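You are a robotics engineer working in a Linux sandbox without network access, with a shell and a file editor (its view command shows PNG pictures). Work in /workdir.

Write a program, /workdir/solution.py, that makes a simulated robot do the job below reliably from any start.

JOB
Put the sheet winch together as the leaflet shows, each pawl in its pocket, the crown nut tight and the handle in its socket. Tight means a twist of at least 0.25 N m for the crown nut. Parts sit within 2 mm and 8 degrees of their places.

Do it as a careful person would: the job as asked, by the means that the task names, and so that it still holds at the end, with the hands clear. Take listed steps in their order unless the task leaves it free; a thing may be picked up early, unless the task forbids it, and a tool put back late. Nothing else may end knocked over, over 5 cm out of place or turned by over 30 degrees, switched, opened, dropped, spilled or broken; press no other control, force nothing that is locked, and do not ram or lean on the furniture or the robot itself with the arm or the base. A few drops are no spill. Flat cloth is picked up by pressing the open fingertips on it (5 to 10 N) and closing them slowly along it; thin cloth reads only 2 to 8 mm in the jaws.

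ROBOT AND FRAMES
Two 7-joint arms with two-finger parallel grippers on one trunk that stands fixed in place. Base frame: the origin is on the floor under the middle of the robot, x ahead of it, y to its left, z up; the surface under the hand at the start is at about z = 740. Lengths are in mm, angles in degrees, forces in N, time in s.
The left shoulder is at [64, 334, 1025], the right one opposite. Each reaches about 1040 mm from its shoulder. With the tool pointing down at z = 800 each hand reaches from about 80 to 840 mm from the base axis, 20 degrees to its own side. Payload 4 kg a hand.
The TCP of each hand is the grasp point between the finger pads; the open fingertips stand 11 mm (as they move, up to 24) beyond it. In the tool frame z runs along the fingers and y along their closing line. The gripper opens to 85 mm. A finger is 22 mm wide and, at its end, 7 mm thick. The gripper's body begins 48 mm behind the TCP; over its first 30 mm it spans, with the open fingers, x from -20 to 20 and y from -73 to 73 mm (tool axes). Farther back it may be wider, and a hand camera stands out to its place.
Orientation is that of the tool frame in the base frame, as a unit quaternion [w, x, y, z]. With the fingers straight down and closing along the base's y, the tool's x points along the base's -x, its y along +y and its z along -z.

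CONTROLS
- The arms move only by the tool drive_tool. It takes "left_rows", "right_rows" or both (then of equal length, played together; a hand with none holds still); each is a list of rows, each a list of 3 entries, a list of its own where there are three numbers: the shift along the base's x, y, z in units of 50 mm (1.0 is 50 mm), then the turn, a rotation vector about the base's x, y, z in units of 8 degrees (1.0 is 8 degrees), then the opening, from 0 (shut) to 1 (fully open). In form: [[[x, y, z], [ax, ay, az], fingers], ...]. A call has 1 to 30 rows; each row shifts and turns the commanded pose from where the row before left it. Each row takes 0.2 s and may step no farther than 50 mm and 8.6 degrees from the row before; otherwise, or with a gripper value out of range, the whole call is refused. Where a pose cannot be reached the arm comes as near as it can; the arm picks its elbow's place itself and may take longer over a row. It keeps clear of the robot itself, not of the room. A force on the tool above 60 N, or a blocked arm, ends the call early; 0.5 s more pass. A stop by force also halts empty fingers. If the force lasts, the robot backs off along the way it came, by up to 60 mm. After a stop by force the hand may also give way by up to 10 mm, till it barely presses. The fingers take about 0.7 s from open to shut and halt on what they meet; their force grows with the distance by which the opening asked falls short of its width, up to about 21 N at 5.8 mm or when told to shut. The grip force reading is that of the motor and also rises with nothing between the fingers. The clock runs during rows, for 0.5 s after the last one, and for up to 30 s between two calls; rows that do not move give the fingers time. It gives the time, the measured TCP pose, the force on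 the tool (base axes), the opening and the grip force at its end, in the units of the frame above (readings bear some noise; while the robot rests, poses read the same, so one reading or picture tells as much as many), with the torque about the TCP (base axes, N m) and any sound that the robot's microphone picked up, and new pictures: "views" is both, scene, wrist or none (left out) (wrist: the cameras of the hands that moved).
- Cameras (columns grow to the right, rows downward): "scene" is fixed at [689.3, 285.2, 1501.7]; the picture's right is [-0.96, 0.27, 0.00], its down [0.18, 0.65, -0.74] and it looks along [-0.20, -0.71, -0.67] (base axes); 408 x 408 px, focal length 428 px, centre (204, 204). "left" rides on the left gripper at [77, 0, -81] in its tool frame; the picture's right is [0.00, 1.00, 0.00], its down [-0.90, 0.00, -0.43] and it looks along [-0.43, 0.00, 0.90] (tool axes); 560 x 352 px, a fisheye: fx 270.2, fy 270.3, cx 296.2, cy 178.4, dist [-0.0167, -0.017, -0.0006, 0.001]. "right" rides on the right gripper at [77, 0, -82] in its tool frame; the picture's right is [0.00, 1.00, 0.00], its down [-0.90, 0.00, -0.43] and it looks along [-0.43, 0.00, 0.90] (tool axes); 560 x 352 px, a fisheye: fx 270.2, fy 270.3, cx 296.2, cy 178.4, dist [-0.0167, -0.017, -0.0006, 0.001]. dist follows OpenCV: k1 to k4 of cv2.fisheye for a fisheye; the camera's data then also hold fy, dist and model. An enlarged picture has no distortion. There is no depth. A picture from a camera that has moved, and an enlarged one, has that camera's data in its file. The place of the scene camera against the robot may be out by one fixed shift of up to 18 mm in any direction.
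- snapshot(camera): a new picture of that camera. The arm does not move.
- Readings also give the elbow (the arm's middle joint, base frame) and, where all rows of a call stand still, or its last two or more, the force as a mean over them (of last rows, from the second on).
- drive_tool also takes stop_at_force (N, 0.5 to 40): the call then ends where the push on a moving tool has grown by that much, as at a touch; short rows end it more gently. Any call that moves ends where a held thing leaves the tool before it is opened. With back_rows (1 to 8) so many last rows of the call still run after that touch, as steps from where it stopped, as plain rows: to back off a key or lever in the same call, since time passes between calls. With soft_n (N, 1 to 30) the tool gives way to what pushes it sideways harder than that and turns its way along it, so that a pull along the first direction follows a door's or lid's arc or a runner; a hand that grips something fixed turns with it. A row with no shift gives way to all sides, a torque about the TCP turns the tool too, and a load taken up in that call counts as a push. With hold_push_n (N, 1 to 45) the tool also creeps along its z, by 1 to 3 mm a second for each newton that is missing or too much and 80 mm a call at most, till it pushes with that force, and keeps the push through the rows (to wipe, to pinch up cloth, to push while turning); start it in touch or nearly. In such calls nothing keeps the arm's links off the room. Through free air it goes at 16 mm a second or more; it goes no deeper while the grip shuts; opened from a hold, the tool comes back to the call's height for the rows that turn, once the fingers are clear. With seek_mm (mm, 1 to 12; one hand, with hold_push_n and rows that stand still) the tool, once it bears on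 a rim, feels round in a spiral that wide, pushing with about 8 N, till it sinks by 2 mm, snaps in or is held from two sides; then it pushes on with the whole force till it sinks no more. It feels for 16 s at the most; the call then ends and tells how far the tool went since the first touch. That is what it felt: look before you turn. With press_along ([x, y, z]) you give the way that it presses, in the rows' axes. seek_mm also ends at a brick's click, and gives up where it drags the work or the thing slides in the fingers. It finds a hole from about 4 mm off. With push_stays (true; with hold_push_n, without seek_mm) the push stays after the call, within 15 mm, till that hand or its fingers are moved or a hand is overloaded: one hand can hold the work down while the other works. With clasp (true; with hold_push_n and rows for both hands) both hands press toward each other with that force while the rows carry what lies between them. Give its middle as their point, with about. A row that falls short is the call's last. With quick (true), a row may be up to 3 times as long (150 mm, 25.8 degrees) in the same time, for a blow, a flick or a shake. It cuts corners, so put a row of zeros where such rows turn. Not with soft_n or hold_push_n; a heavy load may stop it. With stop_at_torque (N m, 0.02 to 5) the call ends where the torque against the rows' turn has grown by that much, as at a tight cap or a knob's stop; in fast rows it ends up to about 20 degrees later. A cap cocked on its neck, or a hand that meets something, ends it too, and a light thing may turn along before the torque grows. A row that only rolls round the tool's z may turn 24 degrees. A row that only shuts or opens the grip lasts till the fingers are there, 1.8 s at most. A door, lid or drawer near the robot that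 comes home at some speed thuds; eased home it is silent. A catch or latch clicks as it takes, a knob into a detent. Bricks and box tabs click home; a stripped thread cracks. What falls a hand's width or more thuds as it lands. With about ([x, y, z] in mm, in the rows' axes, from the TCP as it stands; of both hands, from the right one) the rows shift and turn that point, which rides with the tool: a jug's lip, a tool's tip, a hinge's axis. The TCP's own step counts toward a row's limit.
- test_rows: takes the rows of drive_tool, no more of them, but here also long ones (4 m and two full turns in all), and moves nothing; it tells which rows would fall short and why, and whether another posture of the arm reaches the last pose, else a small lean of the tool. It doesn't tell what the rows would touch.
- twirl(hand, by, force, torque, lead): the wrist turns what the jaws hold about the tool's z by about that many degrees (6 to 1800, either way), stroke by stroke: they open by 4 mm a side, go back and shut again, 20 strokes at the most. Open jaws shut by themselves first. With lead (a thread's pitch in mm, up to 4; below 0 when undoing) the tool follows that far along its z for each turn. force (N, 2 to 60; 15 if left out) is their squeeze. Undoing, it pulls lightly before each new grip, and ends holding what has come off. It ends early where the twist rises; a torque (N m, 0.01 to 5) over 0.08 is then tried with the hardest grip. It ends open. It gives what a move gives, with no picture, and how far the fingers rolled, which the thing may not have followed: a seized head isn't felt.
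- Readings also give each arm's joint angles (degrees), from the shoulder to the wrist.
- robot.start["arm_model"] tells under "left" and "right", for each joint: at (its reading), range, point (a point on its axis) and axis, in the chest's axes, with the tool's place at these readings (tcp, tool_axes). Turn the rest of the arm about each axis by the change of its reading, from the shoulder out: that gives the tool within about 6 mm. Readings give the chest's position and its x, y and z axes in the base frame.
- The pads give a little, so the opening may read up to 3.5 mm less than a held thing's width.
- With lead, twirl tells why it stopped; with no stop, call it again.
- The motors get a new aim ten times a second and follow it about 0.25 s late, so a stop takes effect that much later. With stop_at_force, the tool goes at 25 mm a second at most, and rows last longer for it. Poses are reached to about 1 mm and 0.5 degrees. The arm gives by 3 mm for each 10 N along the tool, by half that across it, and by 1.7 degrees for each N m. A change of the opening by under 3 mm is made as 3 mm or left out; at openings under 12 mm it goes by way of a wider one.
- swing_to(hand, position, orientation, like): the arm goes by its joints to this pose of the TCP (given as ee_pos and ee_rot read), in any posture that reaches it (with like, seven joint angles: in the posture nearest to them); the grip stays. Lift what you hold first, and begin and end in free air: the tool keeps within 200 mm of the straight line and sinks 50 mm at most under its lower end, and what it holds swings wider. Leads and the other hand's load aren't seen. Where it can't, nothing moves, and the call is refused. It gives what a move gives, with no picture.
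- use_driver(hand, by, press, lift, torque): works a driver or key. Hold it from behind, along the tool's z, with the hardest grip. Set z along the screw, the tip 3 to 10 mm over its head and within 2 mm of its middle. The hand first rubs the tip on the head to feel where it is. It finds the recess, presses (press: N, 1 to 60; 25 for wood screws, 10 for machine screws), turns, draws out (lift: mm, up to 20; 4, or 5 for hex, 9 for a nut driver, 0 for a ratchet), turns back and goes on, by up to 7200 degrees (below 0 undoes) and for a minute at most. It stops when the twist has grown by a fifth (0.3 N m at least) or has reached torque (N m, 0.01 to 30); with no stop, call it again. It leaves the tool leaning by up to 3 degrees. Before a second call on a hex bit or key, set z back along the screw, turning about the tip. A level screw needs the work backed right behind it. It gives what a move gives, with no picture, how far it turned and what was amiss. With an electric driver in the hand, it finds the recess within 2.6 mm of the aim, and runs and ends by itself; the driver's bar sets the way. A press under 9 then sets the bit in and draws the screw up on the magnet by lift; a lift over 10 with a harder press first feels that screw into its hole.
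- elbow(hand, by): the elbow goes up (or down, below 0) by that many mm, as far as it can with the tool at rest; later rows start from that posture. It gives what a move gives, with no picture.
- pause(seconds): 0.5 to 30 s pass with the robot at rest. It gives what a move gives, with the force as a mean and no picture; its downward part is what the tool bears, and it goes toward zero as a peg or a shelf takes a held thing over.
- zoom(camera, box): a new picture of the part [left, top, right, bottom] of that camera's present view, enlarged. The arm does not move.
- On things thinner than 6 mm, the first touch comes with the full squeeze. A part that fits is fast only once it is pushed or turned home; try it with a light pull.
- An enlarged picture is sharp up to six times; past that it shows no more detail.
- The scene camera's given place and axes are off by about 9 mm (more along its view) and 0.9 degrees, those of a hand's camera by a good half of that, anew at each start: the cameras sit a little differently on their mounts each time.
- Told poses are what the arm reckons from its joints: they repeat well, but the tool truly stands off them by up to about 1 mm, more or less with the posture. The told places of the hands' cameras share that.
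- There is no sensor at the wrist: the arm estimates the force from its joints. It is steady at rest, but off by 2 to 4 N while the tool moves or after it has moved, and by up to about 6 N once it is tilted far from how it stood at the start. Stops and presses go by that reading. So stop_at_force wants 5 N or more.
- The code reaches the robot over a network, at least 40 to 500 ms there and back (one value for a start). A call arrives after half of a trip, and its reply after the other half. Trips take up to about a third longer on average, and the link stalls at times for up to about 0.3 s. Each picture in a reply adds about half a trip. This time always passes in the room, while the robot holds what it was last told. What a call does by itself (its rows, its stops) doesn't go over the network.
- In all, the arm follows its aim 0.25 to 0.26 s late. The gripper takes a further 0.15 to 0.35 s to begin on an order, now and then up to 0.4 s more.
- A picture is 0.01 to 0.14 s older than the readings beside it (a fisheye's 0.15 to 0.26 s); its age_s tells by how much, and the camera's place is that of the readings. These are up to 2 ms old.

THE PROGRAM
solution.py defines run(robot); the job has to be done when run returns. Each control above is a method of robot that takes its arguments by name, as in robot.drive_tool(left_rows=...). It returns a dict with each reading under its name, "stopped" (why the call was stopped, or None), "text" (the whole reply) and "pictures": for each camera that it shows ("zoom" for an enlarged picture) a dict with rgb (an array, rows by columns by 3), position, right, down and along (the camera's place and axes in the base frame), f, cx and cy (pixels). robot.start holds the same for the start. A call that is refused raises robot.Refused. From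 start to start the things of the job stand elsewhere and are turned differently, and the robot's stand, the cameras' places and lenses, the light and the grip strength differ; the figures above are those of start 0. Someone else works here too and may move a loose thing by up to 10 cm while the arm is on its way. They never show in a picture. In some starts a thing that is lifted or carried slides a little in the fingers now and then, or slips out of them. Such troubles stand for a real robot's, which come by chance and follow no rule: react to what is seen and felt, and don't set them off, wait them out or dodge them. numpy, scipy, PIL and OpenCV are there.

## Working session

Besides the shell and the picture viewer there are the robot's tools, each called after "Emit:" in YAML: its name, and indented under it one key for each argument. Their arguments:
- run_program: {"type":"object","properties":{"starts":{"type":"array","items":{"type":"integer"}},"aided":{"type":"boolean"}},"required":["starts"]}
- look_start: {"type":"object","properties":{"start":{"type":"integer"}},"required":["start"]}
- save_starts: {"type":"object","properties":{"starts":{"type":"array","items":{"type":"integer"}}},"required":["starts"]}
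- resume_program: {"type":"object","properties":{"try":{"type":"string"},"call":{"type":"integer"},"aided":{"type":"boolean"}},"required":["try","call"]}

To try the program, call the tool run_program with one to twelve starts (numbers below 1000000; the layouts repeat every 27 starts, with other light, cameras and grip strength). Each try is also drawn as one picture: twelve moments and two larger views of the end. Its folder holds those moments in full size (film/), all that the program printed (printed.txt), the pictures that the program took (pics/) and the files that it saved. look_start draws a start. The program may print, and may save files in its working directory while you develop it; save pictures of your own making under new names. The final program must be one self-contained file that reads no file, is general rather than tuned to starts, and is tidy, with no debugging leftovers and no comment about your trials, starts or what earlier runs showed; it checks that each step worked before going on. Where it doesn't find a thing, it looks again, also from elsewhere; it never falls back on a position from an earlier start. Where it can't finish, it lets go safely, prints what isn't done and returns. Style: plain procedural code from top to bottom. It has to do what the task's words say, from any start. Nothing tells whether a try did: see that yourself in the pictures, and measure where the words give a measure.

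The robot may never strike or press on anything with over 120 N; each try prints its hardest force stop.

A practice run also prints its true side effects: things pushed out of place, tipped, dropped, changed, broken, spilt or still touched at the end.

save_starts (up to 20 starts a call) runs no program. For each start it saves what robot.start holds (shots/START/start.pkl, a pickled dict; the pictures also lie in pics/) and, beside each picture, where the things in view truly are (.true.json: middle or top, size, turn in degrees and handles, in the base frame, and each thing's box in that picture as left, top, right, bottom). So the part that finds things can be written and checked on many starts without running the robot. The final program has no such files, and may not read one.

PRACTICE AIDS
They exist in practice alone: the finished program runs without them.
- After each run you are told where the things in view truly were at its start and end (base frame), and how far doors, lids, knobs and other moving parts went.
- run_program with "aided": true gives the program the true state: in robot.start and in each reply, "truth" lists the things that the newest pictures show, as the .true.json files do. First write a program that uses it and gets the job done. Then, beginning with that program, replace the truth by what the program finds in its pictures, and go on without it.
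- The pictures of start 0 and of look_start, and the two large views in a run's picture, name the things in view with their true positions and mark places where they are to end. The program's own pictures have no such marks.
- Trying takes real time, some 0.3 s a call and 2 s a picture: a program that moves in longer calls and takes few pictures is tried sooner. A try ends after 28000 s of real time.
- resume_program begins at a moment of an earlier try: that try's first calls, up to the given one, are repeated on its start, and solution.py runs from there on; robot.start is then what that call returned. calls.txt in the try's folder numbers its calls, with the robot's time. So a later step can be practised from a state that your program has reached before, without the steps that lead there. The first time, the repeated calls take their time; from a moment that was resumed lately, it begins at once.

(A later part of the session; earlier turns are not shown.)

```bash
cd /workdir && cat dev/s1_shapes.py dev/s2_kinds.py
```

```text
import itertools
from contextlib import suppress
from functools import lru_cache
from types import SimpleNamespace

import cv2
import numpy as np
from numpy.lib.stride_tricks import sliding_window_view
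from scipy.linalg import null_space
from scipy.optimize import least_squares
from scipy.sparse import csr_matrix
from scipy.spatial import ConvexHull, cKDTree
from scipy.spatial.transform import Rotation

X, Y, Z = np.eye(3)


# ---------------------------------------------------------------- poses

def unit(v):
    return v / np.maximum(np.linalg.norm(v, axis=-1, keepdims=True), 1e-12)


def turn(vector):
    """Rotation matrix of a rotation vector in degrees."""
    return Rotation.from_rotvec(vector, degrees=True).as_matrix()


def turn_vector(matrix):
    return Rotation.from_matrix(matrix).as_rotvec(degrees=True)


def turn_between(a, b):
    """Rotation vector of the shortest turn from direction a to direction b."""
    axis = np.cross(a, b)
    return unit(axis + 1e-9 * X) * np.degrees(np.arctan2(size(axis), np.dot(a, b)))


def angle_between(a, b):
    return np.degrees(np.arccos(np.clip(np.sum(unit(a) * unit(b), axis=-1), -1, 1)))


def bearing(v):
    return np.degrees(np.arctan2(v[..., 1], v[..., 0]))


def wrap(angle):
    return (angle + 180) % 360 - 180


def frame(place=(0, 0, 0), axes=np.eye(3)):
    """A pose as a 4 x 4 matrix, or an array of them."""
    pose = np.zeros(np.broadcast_shapes(np.shape(place)[:-1], np.shape(axes)[:-2]) + (4, 4))
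    pose[..., :3, :3], pose[..., :3, 3], pose[..., 3, 3] = axes, place, 1
    return pose


def spun(vector):
    return frame(axes=turn(vector))


def inverse(pose):
    return frame(-pose[:3, :3].T @ pose[:3, 3], pose[:3, :3].T)


def moved(pose, points):
    return np.asarray(points, float) @ pose[:3, :3].T + pose[:3, 3]


def swept(poses, points):
    """The points at each of an array of poses."""
    return points @ np.swapaxes(poses[..., :3, :3], -1, -2) + poses[..., None, :3, 3]


def size(v):
    return np.linalg.norm(v, axis=-1)


def times(amounts, direction):
    return np.multiply.outer(np.asarray(amounts, float), direction)


def leaning_axes(step, lean_step, most_lean):
    """Axes that lean all ways, at all rolls."""
    grid = itertools.product(range(0, 360, step), range(0, most_lean + 1, lean_step), range(0, 360, step))
    return Rotation.from_euler("ZYZ", list(grid), degrees=True).as_matrix()


# ---------------------------------------------------------------- shapes
# A solid is a stack of closed rings of vertices; a shape is a list of solids.

def circle(radius, flat=None, corners=48):
    """A circle, cut off at y = -flat if that is given."""
    angle = np.arange(corners) * 2 * np.pi / corners
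    outline = radius * np.c_[np.cos(angle), np.sin(angle)]
    if flat:
        cut = np.flatnonzero(outline[:, 1] < -flat + 0.04 * radius)
        half = np.sqrt(radius ** 2 - flat ** 2)
        outline[cut] = np.c_[np.linspace(-half, half, len(cut)), np.full(len(cut), -flat)]
    return outline


def rectangle(x0, x1, y0, y1):
    return np.array([[x0, y0], [x1, y0], [x1, y1], [x0, y1]], float)


def inset(outline, by):
    along = unit(np.roll(outline, -1, 0) - outline)
    inward = np.c_[-along[:, 1], along[:, 0]]
    both = inward + np.roll(inward, 1, 0)
    return outline + by * both / np.sum(both * inward, 1, keepdims=True)


def stack(*levels):
    return np.array([np.c_[outline, np.full(len(outline), z)] for outline, z in levels])


def lathe(*profile):
    return stack(*[(circle(radius), z) for radius, z in profile])


def prism(outline, z0, z1, chamfer=0):
    middle = 0 * outline + outline.mean(0)
    if not chamfer:
        return stack((middle, z0), (outline, z0), (outline, z1), (middle, z1))
    inner = inset(outline, chamfer)
    return stack((middle, z0), (inner, z0), (outline, z0 + chamfer), (outline, z1 - chamfer), (inner, z1), (middle, z1))


def block(x0, x1, y0, y1, z0, z1, chamfer=0):
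    return prism(rectangle(x0, x1, y0, y1), z0, z1, chamfer)


def tube(bore, outside, height, lead_in, chamfer):
    mouth, face = inset(bore, -lead_in), inset(outside, chamfer)
    return stack((mouth, 0), (face, 0), (outside, chamfer), (outside, height - chamfer), (face, height),
                 (mouth, height), (bore, height - lead_in), (bore, lead_in), (mouth, 0))


def make_shape(*solids, spacing=2.5):
    """Triangles of the solids, and points along their edges with the normals of the faces on either side."""
    vertices, triangles, edges, sides = [], [], [], []
    for rings in solids:
        index = sum(map(len, vertices)) + np.arange(rings[..., 0].size).reshape(rings.shape[:2])
        after, ahead = np.roll(index, -1, 1), np.roll(rings, -1, 1)
        normal = unit(np.cross(ahead[1:] - rings[:-1], rings[1:] - ahead[:-1]))
        first = 0 if np.allclose(rings[0], rings[-1]) else 1
        vertices.append(rings.reshape(-1, 3))
        triangles += [np.stack([index[:-1], after[:-1], after[1:]], -1), np.stack([index[:-1], after[1:], index[1:]], -1)]
        edges += [np.stack([index[first:-1], after[first:-1]], -1), np.stack([index[:-1], index[1:]], -1)]
        sides += [np.stack([np.roll(normal, 1, 0), normal], -2)[first:], np.stack([np.roll(normal, 1, 1), normal], -2)]
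    vertices = np.concatenate(vertices)
    triangles = vertices[np.concatenate([t.reshape(-1, 3) for t in triangles])]
    edges = np.concatenate([e.reshape(-1, 2) for e in edges])
    sides = np.concatenate([s.reshape(-1, 2, 3) for s in sides])
    facing = np.cross(triangles[:, 1] - triangles[:, 0], triangles[:, 2] - triangles[:, 0])
    real = np.linalg.norm(facing, axis=1) > 1e-6
    span = vertices[edges[:, 1]] - vertices[edges[:, 0]]
    length = np.linalg.norm(span, axis=1)
    count = np.ceil(length / spacing - 1e-6).astype(int)
    edge = np.repeat(np.arange(len(edges)), count)
    share = (np.arange(len(edge)) - (np.cumsum(count) - count)[edge] + 0.5) / count[edge]
    middle = (vertices.min(0) + vertices.max(0)) / 2
    return SimpleNamespace(vertices=vertices, triangles=triangles[real], facing=unit(facing[real]),
                           points=vertices[edges[edge, 0]] + share[:, None] * span[edge], along=unit(span[edge]),
                           sides=sides[edge], length=length[edge] / count[edge],
                           crease=np.sum(sides[edge, 0] * sides[edge, 1], 1) < 0.88,
                           middle=middle, radius=size(vertices - middle).max(), sketches={})


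def surface(shape, spacing):
    """Points all over the shape, about that far apart."""
    corners = shape.triangles
    area = size(np.cross(corners[:, 1] - corners[:, 0], corners[:, 2] - corners[:, 0])) / 2
    corners = np.repeat(corners, np.ceil(5 * area / spacing ** 2).astype(int), 0)
    shares = np.random.default_rng(0).dirichlet(np.ones(3), len(corners))
    points = np.r_[shape.vertices, shape.points[shape.crease], np.einsum("ni,nij->nj", shares, corners)]
    return points[np.unique(np.floor(points / spacing) @ [1, 2 ** 12, 2 ** 24], return_index=True)[1]]


def hidden_by(shape, eye, points):
    """Which points lie behind the shape as seen from the eye, all in the shape's frame."""
    corners = shape.triangles - eye
    corners = corners[np.sum(corners[:, 0] * shape.facing, 1) < -1e-3]
    planes = np.cross(np.roll(corners, -1, 1), np.roll(corners, -2, 1))
    planes /= np.sum(planes[:, :1] * corners[:, :1], 2, keepdims=True)
    planes, hidden = planes.transpose(1, 0, 2).astype(np.float32), []
    for rays in np.array_split(points - eye, len(points) // 400 + 1):
        a, b, c = planes @ (rays - 0.5 * unit(rays)).T.astype(np.float32)
        hidden.append(((a >= 0) & (b >= 0) & (c >= 0) & (a + b + c > 1)).any(0))
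    return np.concatenate(hidden)


def visible_edges(shape, eye):
    """Indices of the edge points that show from the eye: creases and outlines."""
    front = np.einsum("nij,nj->ni", shape.sides, eye - shape.points) > 0
    index = np.flatnonzero((front[:, 0] != front[:, 1]) | (shape.crease & front[:, 0]))
    return index[~hidden_by(shape, eye, shape.points[index] + 0.02 * shape.sides[index].sum(1))]


def teardrop(radius, tip, tip_half):
    """The outline of a pawl or its pocket: round at -y, tapering to a blunt tip at +y."""
    points = np.r_[circle(radius, corners=24) - [0, 5], [[tip_half, tip], [-tip_half, tip]]]
    return points[ConvexHull(points).vertices]


def ring(bore, outside, height, chamfer=0.7):
    return make_shape(tube(circle(bore), circle(outside), height, chamfer, chamfer))


def jaw(bore, hub, height):
    return make_shape(lathe((bore, 0), (37.2, 0), (38, 0.8), (38, 4), (37, 5), (hub, 5), (hub, height - 1),
                            (hub - 1, height), (bore, height), (bore, 0)))


def winch_base():
    """Origin on the bench under the post; x leads away from the bench's front, the post's flat faces -y."""
    neck, pocket = circle(13.05, flat=10.25), teardrop(6.6, 12.6, 3.1) + [33.5, 0]
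    solids = [block(-75, 75, -75, 75, -2, 20, 2),
              lathe((52, 20), (52, 26.8), (50.9, 27.9), (50.2, 27.9), (50.2, 32.4), (49.6, 33), (21, 33), (21, 40.4),
                    (20.4, 41), (15, 41), (15, 124.5), (14, 125.5), (0, 125.5)),
              stack((neck, 125.5), (neck, 145), (inset(neck, 1), 146), (circle(8.4), 146), (circle(7.4), 145),
                    (circle(7.4), 125.5))]
    for quarter in range(4):
        place = spun((45 + 90 * quarter) * Z)
        solids.append(moved(place, stack((inset(pocket, -2), 33.3), (inset(pocket, -0.6), 33.02), (pocket, 32.75), (pocket, 28))))
        solids.append(moved(place, prism(circle(3.8, corners=16) + [86.3, 0], 19, 20.3)))
    return make_shape(*solids)


def feeder_arm():
    outline = circle(23)
    outline[21:28] = [[-21.17, 9], [-35, 9], [-47, 9], [-47, 0], [-47, -9], [-35, -9], [-21.17, -9]]
    leg = rectangle(-47, -41, -9, 9)
    return make_shape(tube(circle(13.35, flat=10.55), outline, 9, 0.7, 0.7), prism(leg, -26, 1.4, 0.7)[:4])


def winch_handle():
    half_round = circle(1, corners=28)[7:22]
    return make_shape(prism(np.r_[14 * half_round, [150, 0] - 11 * half_round], 0, 11, 1),
                      prism(circle(6, corners=8), -16, 1, 0.8),
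                      lathe((10.7, 11), (13.4, 40), (13.4, 70), (10, 80), (0, 80)) + [150, 0, 0])


def crown_nut():
    flutes = circle(1, corners=72) * np.tile([22.3, 21.7, 21.2, 21.7], 18)[:, None]
    return make_shape(tube(circle(13.35, corners=72), flutes, 11, 0.6, 0.6))


def winch_drum():
    return make_shape(lathe((20.95, 10), (45, 10), (45, 0), (49, 0), (49, 11), (31, 24), (29, 29.5), (29, 56), (28, 57),
                            (20.95, 57), (20.95, 10)))


def winch_spindle():
    return make_shape(lathe((0, 0), (6.2, 0), (7, 0.8), (7, 75), (9.3, 75), (10, 75.7), (10, 96.2), (9.2, 97), (6.95, 97),
                            (6.15, 96.2), (6.15, 80), (0, 80)))


def racks():
    """The two wooden racks that are screwed down beside the base, in the base's frame."""
    return make_shape(block(80, 140, 140, 400, 0, 6.5), block(91, 121, 160, 200, 6, 35), block(81, 139, 266, 284, 6, 16.5),
                      block(81, 139, 351, 369, 6, 16.5), block(100, 140, -400, -130, 0, 6.5),
                      block(100, 140, -168, -132, 6, 38.5), block(100, 140, -238, -202, 6, 27),
                      block(100, 140, -380, -360, 6, 26.5))


def slab(half, *corners):
    """A convex outline in y and z, drawn out along x."""
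    corners = np.array(corners, float)
    return prism(corners[ConvexHull(corners).vertices], -half, half)[..., [2, 0, 1]]


def leaflet_stand():
    board = moved(spun(-90 * Z), slab(210, (0, 3), (4, 0.7), (156, 263.7), (152, 266)))
    return make_shape(board, block(2, 194, -210, 210, 0, 4), spacing=5)


def finger_reach(width):
    """How far the fingertips stand beyond the TCP at an opening."""
    return np.sqrt(57.5 ** 2 - (width / 2 - 5.7) ** 2) - 33


def hand_solids(width):
    """The hand's convex pieces at an opening, from the tip of the finger on the +y side back to the wrist."""
    side, tip = width / 2, finger_reach(width)
    return [block(-11, 11, side, side + 8, tip - 37.5, tip), block(-7.5, 7.5, side + 8, side + 14, tip - 37.5, tip - 6),
            slab(14, (side + 1, tip - 37.5), (side + 16, tip - 32), (side + 31, tip - 47), (side + 31, tip - 58),
                 (side / 2 + 5, tip - 58)),
            slab(19.5, (side / 2 + 5, tip - 58), (side + 31, tip - 58), (68, -65), (68, -92), (7, -84)),
            block(-14, 14, -42, 42, -100, -50),
            prism(circle(38, corners=12), -150, -95), block(-55, -30, -16, 16, -121, -84),
            block(60, 99, -15, 15, -118, -82), block(30, 60, -15, 15, -125, -98), block(35, 80, -46, 46, -172, -138),
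            prism(circle(50, corners=8), -250, -150), prism(circle(64, corners=8), -360, -250)]


@lru_cache(maxsize=None)
def gripper(width):
    """The shape of the fingers at an opening, and points all over the hand."""
    solids = hand_solids(width)
    solids = [moved(spun(180 * Z), solid) for solid in solids[:4]] + solids
    return SimpleNamespace(shape=make_shape(*solids[:9]), points=surface(make_shape(*solids), 12))


@lru_cache(maxsize=None)
def hand_space(width, opening, back, with_sight=False):
    """The planes round each piece of the hand as it comes in from that far back and shuts from the opening to the
    width, and if asked round the camera's line of sight. Gaps count for less farther back."""
    spaces, sight = [], [stack((rectangle(73, 81, -4, 4), -81), (rectangle(8, 16, -4, 4), 5))] * with_sight
    cautions = (1, 1, 1.2, 1.4, 1.4, 2, 2, 2.5, 2.5, 4, 5, 8, 1)
    for shut, wide, caution in zip(hand_solids(width) + sight, hand_solids(opening) + sight, cautions):
        planes = ConvexHull(np.vstack([*shut, *wide, *wide - back * Z])).equations
        spaces.append((np.unique(planes.round(3), axis=0) / caution).astype(np.float32))
    return spaces


def gap(spaces, points):
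    """How far points (tool frame) stay outside the hand's space."""
    points = np.array([points[:, 0], abs(points[:, 1]), points[:, 2], np.ones(len(points))], np.float32)
    return np.min([(planes @ points).max(0) for planes in spaces], axis=0)


# ---------------------------------------------------------------- the parts

def sphere(count):
    """Directions spread evenly all round."""
    height, angle = 1 - 2 * np.arange(count) / (count - 1), np.arange(count) * np.pi * (3 - np.sqrt(5))
    return np.c_[np.sqrt(1 - height ** 2)[:, None] * np.c_[np.cos(angle), np.sin(angle)], height]


SIDES = sphere(400)
SIDE_TREE = cKDTree(SIDES)


def distinct(directions, twins, apart):
    kept = []
    for direction in directions:
        if not kept or angle_between((twins[:, :3, :3] @ direction)[:, None], np.array(kept)).min() > apart:
            kept.append(direction)
    return np.array(kept)


def make_kind(name, shape, grips=(), turns=1, flips=False, lift=0.0, spacing=2, leeway=0.0):
    """A kind of thing. Its twins are the moves that leave it looking the same, its rests the directions in it that
    can point up when it lies on a level top."""
    twins = spun(times(np.arange(turns) * 360 / turns, Z))
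    if flips:
        twins = np.r_[twins, twins @ frame(2 * shape.middle[2] * Z, turn(180 * Y))]
    volumes = np.linalg.det(shape.triangles)
    weight = volumes @ shape.triangles.sum(1) / 4 / volumes.sum()
    hull = ConvexHull(shape.vertices - weight)
    downs, heights = hull.equations[:, :3], -hull.equations[:, 3]
    order = np.argsort(heights + downs[:, 2] / 100)
    steady = ((downs * heights[:, None]) @ downs.T < heights + 1e-4).all(1)
    return SimpleNamespace(name=name, shape=shape, grips=grips, twins=twins, round=turns > 4, lift=lift, weight=weight,
                           hull=shape.vertices[hull.vertices], rests=distinct(-downs[order[steady[order]]], twins, 25),
                           skin=surface(shape, spacing), leeway=leeway, misses=[])


def toppled(kind, ups):
    """What points up in the end, if the kind is let go on a level top with each of these directions up."""
    for _ in range(50):
        near = unit(ups[:, None] + 0.04 * sphere(40))
        ups = near[np.arange(len(ups)), (near @ (kind.hull - kind.weight).T).min(2).argmax(1)]
    return ups


def grip(point, line, width, contact, exact=True, cost=0.0):
    """A place for the pads: the point between them, their closing line, the width there, and the stretch (a vector)
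    along which they can touch. Only an exact grip will do for fitting the part."""
    return SimpleNamespace(point=np.array(point, float), line=line, width=float(width), contact=contact, exact=exact,
                           cost=cost, grasps=None)


def make_kinds():
    def across(width, low, high, cost=0.0):
        return grip((low + high) / 2 * Z, Y, width, (high - low) * Z, cost=cost)

    def plain_ring(name, shape, **options):
        width, _, height = np.ptp(shape.vertices, axis=0)
        return make_kind(name, shape, [across(width, 0, height)], 24, True, **options)

    pawl = make_shape(prism(teardrop(6, 12, 2.5), 0, 15, 0.8), spacing=1.5)
    pawl_grips = [grip([0, 0.5, 7.5], turn(angle * Z) @ Y, 23, 15 * Z, angle == 0) for angle in (0, -11, 11)]
    pawl_grips += [grip([0, -5, 7.5], X, 12, 15 * Z, False), grip([0, -1, 7.5], Z, 15, 10 * X, False)]
    for angle in (-33, 33, -52, 52, -71, 71):
        line = turn(angle * Z) @ Y
        ends = pawl.vertices[np.argsort(pawl.vertices @ line)[[0, -1]]]
        pawl_grips.append(grip([*ends.mean(0)[:2], 7.5], line, np.ptp(ends @ line), 15 * Z, False, 6 * (abs(angle) > 20)))
    feeder_grips = [grip(4.5 * Z, turn(angle * Z) @ Y, 46, 9 * Z) for angle in (0, -25, 25, -48, 48)]
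    feeder_grips += [grip([-35, 0, 4.5], Y, 18, 9 * Z, cost=1), grip([-12, 0, 4.5], X, 70, 9 * Z, cost=1),
                     grip([-24, 0, 4.5], Z, 9, 18 * Y, False), grip([0, 18, 4.5], Z, 9, 9 * Y, False),
                     grip([0, -17, 4.5], Z, 9, 11 * Y, False)]
    handle_grips = [grip([x, 0, 5.5], line, width, contact, cost=abs(x - 78) / 12) for x in (50, 65, 78, 92, 110)
                    for line, width, contact in ((Y, 28 - x / 25, 11 * Z), (Z, 11, 22 * Y))]
    handle_grips += [grip([150, 0, 55], turn(angle * Z) @ X, 26.8, 30 * Z, False, 8) for angle in (0, 45, 90, 135)]
    kinds = [make_kind("base", winch_base(), turns=4),
             make_kind("racks", racks()),
             make_kind("leaflet", leaflet_stand(), spacing=6),
             make_kind("pawl", pawl, pawl_grips, flips=True),
             make_kind("spindle", winch_spindle(), [across(20, 75, 97)], 8, lift=8, leeway=0.05),
             plain_ring("thrust washer", ring(15.35, 25.5, 4), lift=17),
             plain_ring("roller bearing", ring(16.1, 20.5, 22, 0.6), leeway=0.06),
             plain_ring("bearing spacer", ring(15.35, 19.5, 10)),
             make_kind("drum", winch_drum(), [across(58, 30, 57), grip([0, 46.5, 4], Y, 5, 8 * Z, False)], 24),
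             make_kind("wide-bore jaw", jaw(20.95, 26, 16), [across(52, 5, 16), across(76, 0, 5, 2)], 24),
             plain_ring("stripper ring", ring(26.35, 29.8, 10.5)),
             make_kind("crown jaw", jaw(15.35, 25, 14), [across(50, 5, 14), across(76, 0, 5, 2)], 24),
             plain_ring("nylon washer", ring(15.35, 24, 3.8), lift=17),
             make_kind("feeder arm", feeder_arm(), feeder_grips),
             plain_ring("crown nut", crown_nut()),
             make_kind("handle", winch_handle(), handle_grips)]
    return {kind.name: kind for kind in kinds}


def resting(kind, ups, yaws):
    """Poses with each of these directions up, at each yaw: the middle over the origin, the lowest point at z = 0."""
    axes = np.array([turn(yaw * Z) @ turn(turn_between(up, Z)) for up in ups
                     for yaw in yaws[:1 if kind.round and abs(up[2]) > 0.999 else None]])
    place = -axes @ kind.shape.middle
    place[:, 2] = -(axes[:, 2] @ kind.hull.T).min(1)
    return frame(place, axes)


def middle_of(thing):
    return moved(thing.pose, thing.kind.shape.middle)


def located(job, *left_out):
    return [thing for thing in job.things if thing.pose is not None and not any(thing is other for other in left_out)]


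def loose(job, *left_out):
    return [thing for thing in located(job, *left_out) if not thing.fixed]


def lose(thing):
    thing.last, thing.pose = middle_of(thing), None


def cloud(things):
    """Points all over these things."""
    return np.concatenate([moved(thing.pose, thing.kind.skin) for thing in things] + [np.zeros((1, 3))])


def covers_of(job, *left_out):
    return [(thing.kind.shape, thing.pose) for thing in located(job, *left_out)]
```

```bash
cd /workdir && cat dev/s3_edges.py dev/s4_search.py
```

```text
# ---------------------------------------------------------------- fitting shapes to the edges in pictures

LOOSE = (20, 20, 20, 20, 20, 20)


def camera_pose(picture):
    axes = np.c_[picture["right"], picture["down"], picture["along"]]
    return frame(picture["position"], Rotation.from_matrix(axes).as_matrix())


def make_view(pictures):
    """One view out of enlarged pictures taken from one place. Its energy is the structure tensor (xx, xy, yy)
    without smooth shading, in quarters of the grain's, and zero where no picture reaches."""
    pose, pictures = camera_pose(pictures[-1]), sorted(pictures, key=lambda picture: picture["f"])
    f = pictures[len(pictures) // 2]["f"]
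    spans = np.array([([[0, 0], p["rgb"].shape[1::-1]] - np.array([p["cx"], p["cy"]])) * f / p["f"] for p in pictures])
    corner = spans[:, 0].min(0)
    width, height = np.round(spans[:, 1].max(0) - corner).astype(int)
    view = SimpleNamespace(pose=pose, f=f, centre=-corner - 0.5, seen=np.zeros((height, width), np.uint8),
                           energy=np.zeros((height, width, 3), np.int16), covers=[])
    view.rgb = np.zeros((height, width, 3), np.uint8)  # DEV
    for picture, span in zip(pictures, spans - corner):
        (left, top), (right, bottom), scale = *np.round(span).astype(int), f / picture["f"]
        warp = np.c_[scale * np.eye(2), span[0] - [left, top] + (scale - 1) / 2]
        warped = cv2.warpAffine(np.ascontiguousarray(picture["rgb"], np.uint8), warp, (right - left, bottom - top),
                                flags=cv2.INTER_CUBIC, borderMode=cv2.BORDER_REPLICATE)
        smooth = cv2.GaussianBlur(np.sqrt(warped.astype(np.float32) + 20), (0, 0), 1.0)
        gx, gy = cv2.Scharr(smooth, -1, 1, 0)[3:-3, 3:-3], cv2.Scharr(smooth, -1, 0, 1)[3:-3, 3:-3]
        tensor = cv2.merge([cv2.transform(a * b, np.ones((1, 3))) for a, b in ((gx, gx), (gx, gy), (gy, gy))])
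        steepness = np.sqrt(tensor[..., 0] + tensor[..., 2]) + 1e-3
        grain = max(float(np.percentile(steepness[::3, ::3], 20)), 0.55)
        shading = cv2.erode(cv2.blur(steepness, (3, 3)), np.ones((7, 7), np.uint8))
        power = 4 * np.square(np.maximum(steepness - shading, 0) / grain)
        tensor *= (power / (1 + power / 32000) / steepness ** 2)[..., None]
        inside = np.s_[top + 3:bottom - 3, left + 3:right - 3]
        view.energy[inside], view.seen[inside] = np.round(tensor), 1
        if len(pictures) == 1: view.rgb[inside] = warped[3:-3, 3:-3]  # DEV
    return view


def project(view, points):
    local = moved(inverse(view.pose), points)
    return local[..., :2] / np.maximum(local[..., 2:], 1) * view.f + view.centre


def pick_pixels(image, pixels):
    column, row = np.moveaxis(np.clip(np.round(pixels), 0, np.array(image.shape[1::-1]) - 1).astype(int), -1, 0)
    return image[row, column]


def sample(image, pixels):
    pixels = pixels.astype(np.float32)
    return cv2.remap(image, pixels[..., 0], pixels[..., 1], cv2.INTER_LINEAR, borderMode=cv2.BORDER_REPLICATE)


def in_sight(eye, points, covers):
    """Which points none of the covers (shape and pose) hides from the eye."""
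    clear = np.ones(len(points), bool)
    for shape, pose in covers:
        local_eye, local = moved(inverse(pose), eye), moved(inverse(pose), points)
        bounds = (np.array([shape.vertices.min(0), shape.vertices.max(0)])[:, None] - local_eye) / (local - local_eye + 1e-9)
        near = clear & (bounds.min(0).max(1) < np.minimum(bounds.max(0).min(1), 0.998))
        if near.any():
            clear[near] = ~hidden_by(shape, local_eye, local[near])
    return clear


def showing(view, shape, pose, covers):
    """Indices of the shape's edge points that the view shows."""
    index = visible_edges(shape, moved(inverse(pose), view.pose[:3, 3]))
    index = index[pick_pixels(view.seen, project(view, moved(pose, shape.points[index]))) > 0]
    return index[in_sight(view.pose[:3, 3], moved(pose, shape.points[index]), covers + view.covers)]


def match_edges(view, points, along, reach):
    """For model edge points: the direction in which each is measured, the way to the best edge in the picture
    (mm), that edge's strength (0 to 1), and the size of a pixel there."""
    local, pixels = moved(inverse(view.pose), points), project(view, points)
    pixel = np.maximum(local[:, 2:], 20) / view.f
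    normal = unit(project(view, points + 0.1 * along) - pixels)[:, ::-1] * [1, -1]
    span = int(1.6 * reach / np.median(pixel) + 3)
    steps = np.arange(-span, span + 1)
    energy = sample(view.energy, pixels[:, None] + steps[:, None] * normal[:, None]) / 4
    nx, ny = normal[:, :1], normal[:, 1:]
    across = np.maximum(energy[..., 0] * nx * nx + 2 * energy[..., 1] * nx * ny + energy[..., 2] * ny * ny, 0)
    askew = np.sqrt(np.maximum(energy[..., 0] + energy[..., 2] - across, 0))[:, 1:-1]
    across = np.sqrt(across)
    before, here, after = across[:, :-2], across[:, 1:-1], across[:, 2:]
    peak = (here >= before) & (here > after)
    offset = (steps[1:-1] + 0.5 * peak * (after - before) / np.maximum(2 * here - before - after, 1e-6)) * pixel
    strength = np.maximum(here - 2 * askew - 1.5, 0) * peak
    strength = strength / (strength + 3)
    best = np.arange(len(points)), np.argmax(strength * np.exp(-(offset / np.maximum(reach, pixel)) ** 2), 1)
    direction = np.c_[normal, -np.sum(normal * local[:, :2], 1) / local[:, 2]] @ view.pose[:3, :3].T
    return direction, np.where(strength[best] > 0, offset[best], 0), strength[best], pixel[:, 0]


def refine(shape, pose, views, covers, reach, slack=LOOSE):
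    """Fit a shape to the views, from up to reach mm off. Slack is how far it is likely to be from the given pose,
    along and about the base's axes. Gives the pose and a score: the share of its edges that were found,
    among those of the headings that did worst."""
    middle, shift, axes = moved(pose, shape.middle), np.zeros(3), np.eye(3)
    margin = [shape.radius * view.f / size(middle - view.pose[:3, 3]) for view in views]
    views = [view for view, extra in zip(views, margin)
             if (abs(project(view, middle) - np.array(view.seen.shape[::-1]) / 2) < np.array(view.seen.shape[::-1]) / 2 + extra).all()]
    fitted = pose
    for step, reach in enumerate(np.geomspace(reach, 0.4, int(4 + 3 * np.log(reach / 0.4)))):
        if step % 3 == 0:
            shown = [(view, index) for view in views for index in [showing(view, shape, fitted, covers)] if len(index)]
        if not shown:
            return pose, 0.0
        matches = []
        for view, index in shown:
            points, along = moved(fitted, shape.points[index]), shape.along[index] @ fitted[:3, :3].T
            length = shape.length[index] * size(np.cross(along, unit(points - view.pose[:3, 3])))
            matches.append((points, length, *match_edges(view, points, along, reach)))
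        points, length, direction, offset, strength, pixel = map(np.concatenate, zip(*matches))
        blur = np.maximum(reach, pixel)
        weight = length * strength / (1 + (1.5 * offset / blur) ** 2) / (4 * blur ** 2)
        slope = np.c_[direction, np.radians(np.cross(points - middle - shift, direction))]
        prior = 1 / np.square(slack)
        change = np.linalg.solve(slope.T @ (slope * weight[:, None]) + np.diag(prior),
                                 slope.T @ (weight * offset) - prior * np.r_[shift, turn_vector(axes)])
        shift, axes = shift + change[:3], turn(change[3:]) @ axes
        fitted = frame(middle + shift - axes @ middle, axes) @ pose
    found = length * strength * np.exp(-((offset - slope @ change) / (0.5 + pixel)) ** 2)
    across = direction @ null_space([sum(unit(view.pose[:3, 3] - middle) for view, _ in shown)])
    facing = (unit(across) @ circle(1, corners=12)[:6].T) ** 4
    return fitted, np.sort(found @ facing / (length @ facing + min(shape.radius / 3, 18)))[:2].mean()


def distance_between(shape, first, second):
    """How far the farthest bit of a shape moves from one pose to another."""
    return size(moved(first, shape.vertices) - moved(second, shape.vertices)).max()


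def best_fit(shape, pose, views, covers, reach, slack, tries, trust=0.0):
    """Like refine, but begun afresh a number of times from near the best fit so far. With trust, each mm away from
    the given pose counts that much against a fit, and every other try begins there."""
    def merit(fit):
        return fit[1] - trust * distance_between(shape, pose, fit[0])

    chance = np.random.default_rng(0)
    best = refine(shape, pose, views, covers, reach, slack)
    for attempt in range(tries):
        start = pose if trust and attempt % 2 == 0 else best[0]
        jolt, middle = chance.uniform(0.15, 1) * reach * bool(attempt or not trust), moved(start, shape.middle)
        axes = turn(np.minimum(40 * jolt / shape.radius, np.divide(slack[3:], 3)) * chance.normal(size=3))
        shift = 0.4 * chance.normal(size=3) + 0.7 * chance.normal() * unit(views[0].pose[:3, 3] - middle)
        start = frame(middle + shift * np.minimum(jolt, slack[:3]) - axes @ middle, axes) @ start
        best = max(best, refine(shape, start, views, covers, max(jolt, 1.2), slack), key=merit)
    return best


# ---------------------------------------------------------------- searching for things

BINS = 8
FOUND = 0.27


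def sketch(shape, side):
    """An even sample of the edges that show from one of the sides: points and their directions."""
    if side not in shape.sketches:
        index = visible_edges(shape, shape.middle + 2000 * SIDES[side] + 0.1)
        length = np.cumsum(shape.length[index] * size(np.cross(shape.along[index], SIDES[side])))
        index = index[np.searchsorted(length, (np.arange(120) + 0.5) / 120 * length[-1])]
        shape.sketches[side] = shape.points[index], shape.along[index]
    return shape.sketches[side]


def blank_out(view, shape, pose, edges_only=False, stroke=5):
    """Take what a known thing accounts for out of the view, so that it is not mistaken for another."""
    outlines = shape.triangles
    if edges_only:
        index = visible_edges(shape, moved(inverse(pose), view.pose[:3, 3]))
        outlines = shape.points[index, None] + (shape.along * shape.length[:, None])[index, None] * [[-0.5], [0.5]]
    outlines = moved(pose, outlines)
    outlines = np.round(project(view, outlines[(moved(inverse(view.pose), outlines)[..., 2] > 2).all(1)])).astype(np.int32)
    mask = cv2.polylines(np.zeros_like(view.seen), list(outlines), True, 1, stroke)
    for outline in [] if edges_only else outlines:
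        cv2.fillConvexPoly(mask, outline, 1)
    view.energy[mask > 0] = 0


def trace_edges(view):
    """The edges in a view: the slant of the ray to each, its heading on a level plane, and its strength."""
    xx, xy, yy = cv2.split(view.energy)
    power, angle = cv2.cartToPolar((xx - yy) / np.float32(4), xy / np.float32(2))
    gx, gy = cv2.polarToCart(np.minimum(np.sqrt(power), 500), angle / 2)
    row, column = np.nonzero(cv2.Canny((gx * 20).astype(np.int16), (gy * 20).astype(np.int16), 40, 70, L2gradient=True))
    rays = np.c_[(np.c_[column, row] - view.centre) / view.f, np.ones(len(row))] @ view.pose[:3, :3].T
    tangents = np.c_[gy[row, column], -gx[row, column]] @ view.pose[:3, :2].T
    slant = rays[:, :2] / np.maximum(-rays[:, 2:], 1e-3)
    order = np.argsort(slant[:, 0])
    power = power[row, column][order]
    return slant[order], bearing(np.cross(Z, np.cross(rays, tangents)))[order], power / (power + 30)


def edge_maps(edges, eye, middle, cell, half):
    """Edges cast on the level plane round the middle, as one blurred map for each heading, less the clutter."""
    slant, heading, strength = edges
    drop = eye[2] - middle[2]
    near = slice(*np.searchsorted(slant[:, 0], (middle[0] - eye[0] + np.array([-half, half]) * cell) / drop))
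    cells = np.round((eye[:2] - middle[:2] + slant[near] * drop) / cell).astype(int)
    inside = abs(cells[:, 1]) <= half
    cells, heading, strength = cells[inside] + half, heading[near][inside] * BINS / 180, strength[near][inside]
    maps = np.zeros((2 * half + 1, 2 * half + 1, BINS), np.float32)
    for step in (-1, 0, 1):
        nearest = np.round(heading).astype(int) + step
        np.add.at(maps, (cells[:, 0], cells[:, 1], nearest % BINS), strength * np.exp(-(heading - nearest) ** 2))
    return maps


def rough_poses(kind, attitudes, sights, area, level, cell, tile=100):
    """Slide the kind in each attitude over an area (points), tile by tile. Gives the best scores with their poses."""
    height = np.median(swept(attitudes, kind.shape.points[kind.shape.crease][::20])[..., 2])
    reach, templates, peaks = int(tile / 2 / cell) + 1, {}, []
    for place in np.unique(np.round(area[:, :2] / tile), axis=0) * tile:
        middle, total, count = np.r_[place, level + height], 0, 0.7
        ground = middle + cell * np.dstack([*np.mgrid[-reach:reach + 1, -reach:reach + 1], np.zeros((2 * reach + 1,) * 2)])
        for view, edges in sights:
            eye = view.pose[:3, 3] - middle
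            side, distance = SIDE_TREE.query(unit(eye))[1], 1.3 ** round(np.log(size(eye)) / np.log(1.3))
            seen = pick_pixels(view.seen, project(view, ground)).ravel()
            if SIDES[side, 2] < 0.4 or seen.mean() < 0.2:
                continue
            if (side, distance) not in templates:
                templates[side, distance] = template(kind.shape, frame(-height * Z) @ attitudes, distance * SIDES[side], cell)
            weights, cells, margin = templates[side, distance]
            maps = edge_maps(edges, view.pose[:3, 3], middle, cell, reach + margin)
            maps = np.tanh(cv2.GaussianBlur(maps, (0, 0), 0.8) * (3 * size(eye) / view.f / cell))
            maps = (maps - cv2.blur(maps, (9, 9)).mean(2, keepdims=True)).astype(np.float32).transpose(2, 0, 1).copy()
            windows = sliding_window_view(maps, ground.shape[:2], axis=(1, 2))
            total = total + np.hstack([weights @ windows[(*cells, row)] for row in range(len(ground))]) * seen
            count = count + seen
        if np.ndim(total):
            score = (total.max(0) / count).reshape(ground.shape[:2])
            for index in np.flatnonzero((score >= cv2.dilate(score, np.ones((9, 9)))) & (score > 0.1)):
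                pose = frame(ground.reshape(-1, 3)[index] - height * Z) @ attitudes[total[:, index].argmax()]
                peaks.append((score.flat[index], pose))
    return peaks


def template(shape, attitudes, eye, cell):
    """For each attitude, the weights of the cells (heading, x, y) on z = 0 that its edges cover, seen from the eye."""
    sides = SIDE_TREE.query(unit(eye) @ attitudes[:, :3, :3])[1]
    points, along = np.swapaxes([sketch(shape, side) for side in sides], 0, 1)
    cast, ahead = (eye - rays * eye[2] / rays[..., 2:] for rays in (swept(attitudes, p) - eye for p in (points, points + along)))
    x, y, _ = np.moveaxis(np.round(cast / cell).clip(-80, 80).astype(int), -1, 0)
    heading = np.round(bearing(ahead - cast) * BINS / 180).astype(int) % BINS
    margin = max(abs(x).max(), abs(y).max())
    layout = (BINS, 2 * margin + 1, 2 * margin + 1)
    used, column = np.unique(np.ravel_multi_index((heading, x + margin, y + margin), layout).ravel(), return_inverse=True)
    rarity = 1 / (5 + np.take_along_axis((heading[..., None] == np.arange(BINS)).sum(1), heading, 1))
    rarity /= rarity.sum(1, keepdims=True)
    weights = csr_matrix((rarity.ravel(), (np.arange(x.size) // x.shape[1], column)), dtype=np.float32)
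    return weights, np.unravel_index(used, layout), margin


def best_apart(kind, peaks, count):
    """The poses of the best peaks that lie apart from each other."""
    poses = []
    for _, pose in sorted(peaks, key=lambda peak: -peak[0]):
        middle = moved(pose, kind.shape.middle)
        if len(poses) < count and all(size(middle - moved(other, kind.shape.middle)) > kind.shape.radius / 3 for other in poses):
            poses.append(pose)
    return poses


def candidates(job, kind, sights, area, effort):
    """Likely poses: at rest where the kind usually lies (effort 0), on top of something (1), or leaning anyhow (2)."""
    def best_of(attitudes, spots):
        peaks = [peak for level in levels for peak in rough_poses(kind, attitudes, sights, spots, level, cell)]
        return best_apart(kind, [peak for peak in peaks if over_bench(job, moved(peak[1], kind.weight))], 15)

    cell, yaws = float(np.clip(kind.shape.radius / 12, 1.5, 6)), job.heading + np.arange(0, 360, 12)
    levels = job.table + (np.arange(0, 40, 3 * cell) if effort else np.array([kind.lift]))
    if kind.name == "leaflet":
        return best_of(resting(kind, [Z], job.heading + np.arange(-30, 31, 2)), area)
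    poses = best_of(resting(kind, [Z] if kind.round and not effort else kind.rests, yaws), area)
    if effort < 2 or not poses:
        return poses
    leaning = resting(kind, distinct(SIDES, kind.twins, 11), yaws)
    return best_of(leaning[swept(leaning, kind.shape.middle[None])[:, 0, 2] < 65],
                   swept(np.array(poses[:8]), kind.shape.middle[None])[:, 0])


def over_bench(job, point):
    ahead, aside, _ = moved(inverse(job.base.pose), point)
    return ahead > -200 and abs(aside) < 600


def least_score(kind, pose):
    """The score that a find needs: less after searches in vain, more where a hand has come away empty."""
    return FOUND - kind.leeway + 0.07 * sum(size(moved(pose, kind.shape.middle) - miss) < 10 for miss in kind.misses)


def distance_to(things, kind, pose):
    """How near a thing of this kind at this pose comes to the things, up to 60 mm."""
    points = cloud(things)
    points = points[size(points - moved(pose, kind.shape.middle)) < kind.shape.radius + 60]
    return cKDTree(moved(pose, kind.skin)).query(points, distance_upper_bound=60)[0].min(initial=60)


def plausible(job, kind, pose, views):
    """Whether a thing could lie like that: not sunk in the bench, not high up in the air and not inside another."""
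    points, height = moved(pose, kind.skin[::len(kind.skin) // 150]), moved(pose, kind.hull)[:, 2].min() - job.table
    return (height > -6 and (height < 20 or distance_to(located(job), kind, pose) < 5)
            and any(in_sight(view.pose[:3, 3], points, covers_of(job)).mean() > 0.35 for view in views))


def likely_fits(job, kind, views, sights, area, effort):
    """Candidates fitted to the views, without those that score low or stray from the way they were taken to lie."""
    for guess in candidates(job, kind, sights, area, effort):
        pose, score = best_fit(kind.shape, guess, views, covers_of(job), min(kind.shape.radius / 7, 10), LOOSE, effort)
        rise = moved(pose, kind.shape.middle)[2] - moved(guess, kind.shape.middle)[2]
        DEBUG("fit", kind, pose, score, effort)  # DEV
        if (score > least_score(kind, pose) + 0.06 * bool(effort) and plausible(job, kind, pose, views)
                and angle_between(pose[2, :3], guess[2, :3]) < (10, 20, 40)[effort]
                and (effort or abs(rise) < 2 + kind.shape.radius / 40)):
            yield score, kind, pose


def close_fit(job, thing, pose, views, tries):
    """The thing's pose and its score. Lying at rest on the bench is preferred, the more so if it has nothing to lean on.
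    A pawl looks much the same end for end, so both ways are tried."""
    kind, covers, fits = thing.kind, covers_of(job, thing), []
    pose, score = best_fit(kind.shape, pose, views, covers, 2 + kind.shape.radius / 40, LOOSE, tries)
    rests = (kind.rests @ kind.twins[:, :3, :3]).reshape(-1, 3) @ pose[:3, :3].T
    for yaw in (0, 180) if kind.name == "pawl" else (0,):
        axes = turn(yaw * Z) @ turn(turn_between(rests[rests[:, 2].argmax()], Z)) @ pose[:3, :3]
        place = moved(pose, kind.shape.middle) - axes @ kind.shape.middle
        lying = frame(np.r_[place[:2], job.table - (kind.hull @ axes[2]).min()], axes)
        if yaw == 0 and distance_between(kind.shape, lying, pose) > 9:
            return pose, score
        fits.append(best_fit(kind.shape, lying, views, covers, 2.5, (5, 5, 0.1, 0.1, 0.1, 10), 4))
    lying, merit = max(fits, key=lambda fit: fit[1])
    alone = kind.name == "pawl" and distance_to(located(job, thing), kind, pose) > 4
    return (lying, max(merit, score)) if merit > (0.6 if alone else 0.85) * score else (pose, score)


def search(job, views, area, most_effort):
    """Find the things whose places are not known. Plain little ones come late: they resemble pieces of the others."""
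    for view in views:
        for cover in view.covers:
            blank_out(view, *cover, stroke=25)
        for thing in located(job):
            blank_out(view, thing.kind.shape, thing.pose, thing.kind.name in ("base", "racks"))
    groups = {"leaflet": "leaflet", "thrust washer": "washers", "nylon washer": "washers", "pawl": "pawls"}
    for group, effort in (("leaflet", 0), ("others", 0), ("washers", 0), ("others", 1), ("others", 2), ("washers", 1),
                          ("washers", 2), *[("pawls", effort) for effort in range(most_effort + 1)]):
        lost = [thing for thing in job.things if thing.pose is None and groups.get(thing.kind.name, "others") == group]
        sights = [(view, trace_edges(view)) for view in views if lost]
        fits = [fit for kind in {thing.kind.name: thing.kind for thing in lost}.values()
                for fit in likely_fits(job, kind, views, sights, area, effort)]
        for score, kind, pose in sorted(fits, key=lambda fit: -fit[0]):
            thing = next((thing for thing in lost if thing.kind is kind and thing.pose is None), None)
            if thing and refine(kind.shape, pose, views, covers_of(job), 0.5)[1] > max(least_score(kind, pose), 0.7 * score):
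                thing.pose, score = close_fit(job, thing, pose, views, 6)
                DEBUG("found", kind, thing.pose, score, effort)  # DEV
                for view in views:
                    blank_out(view, kind.shape, thing.pose)
```

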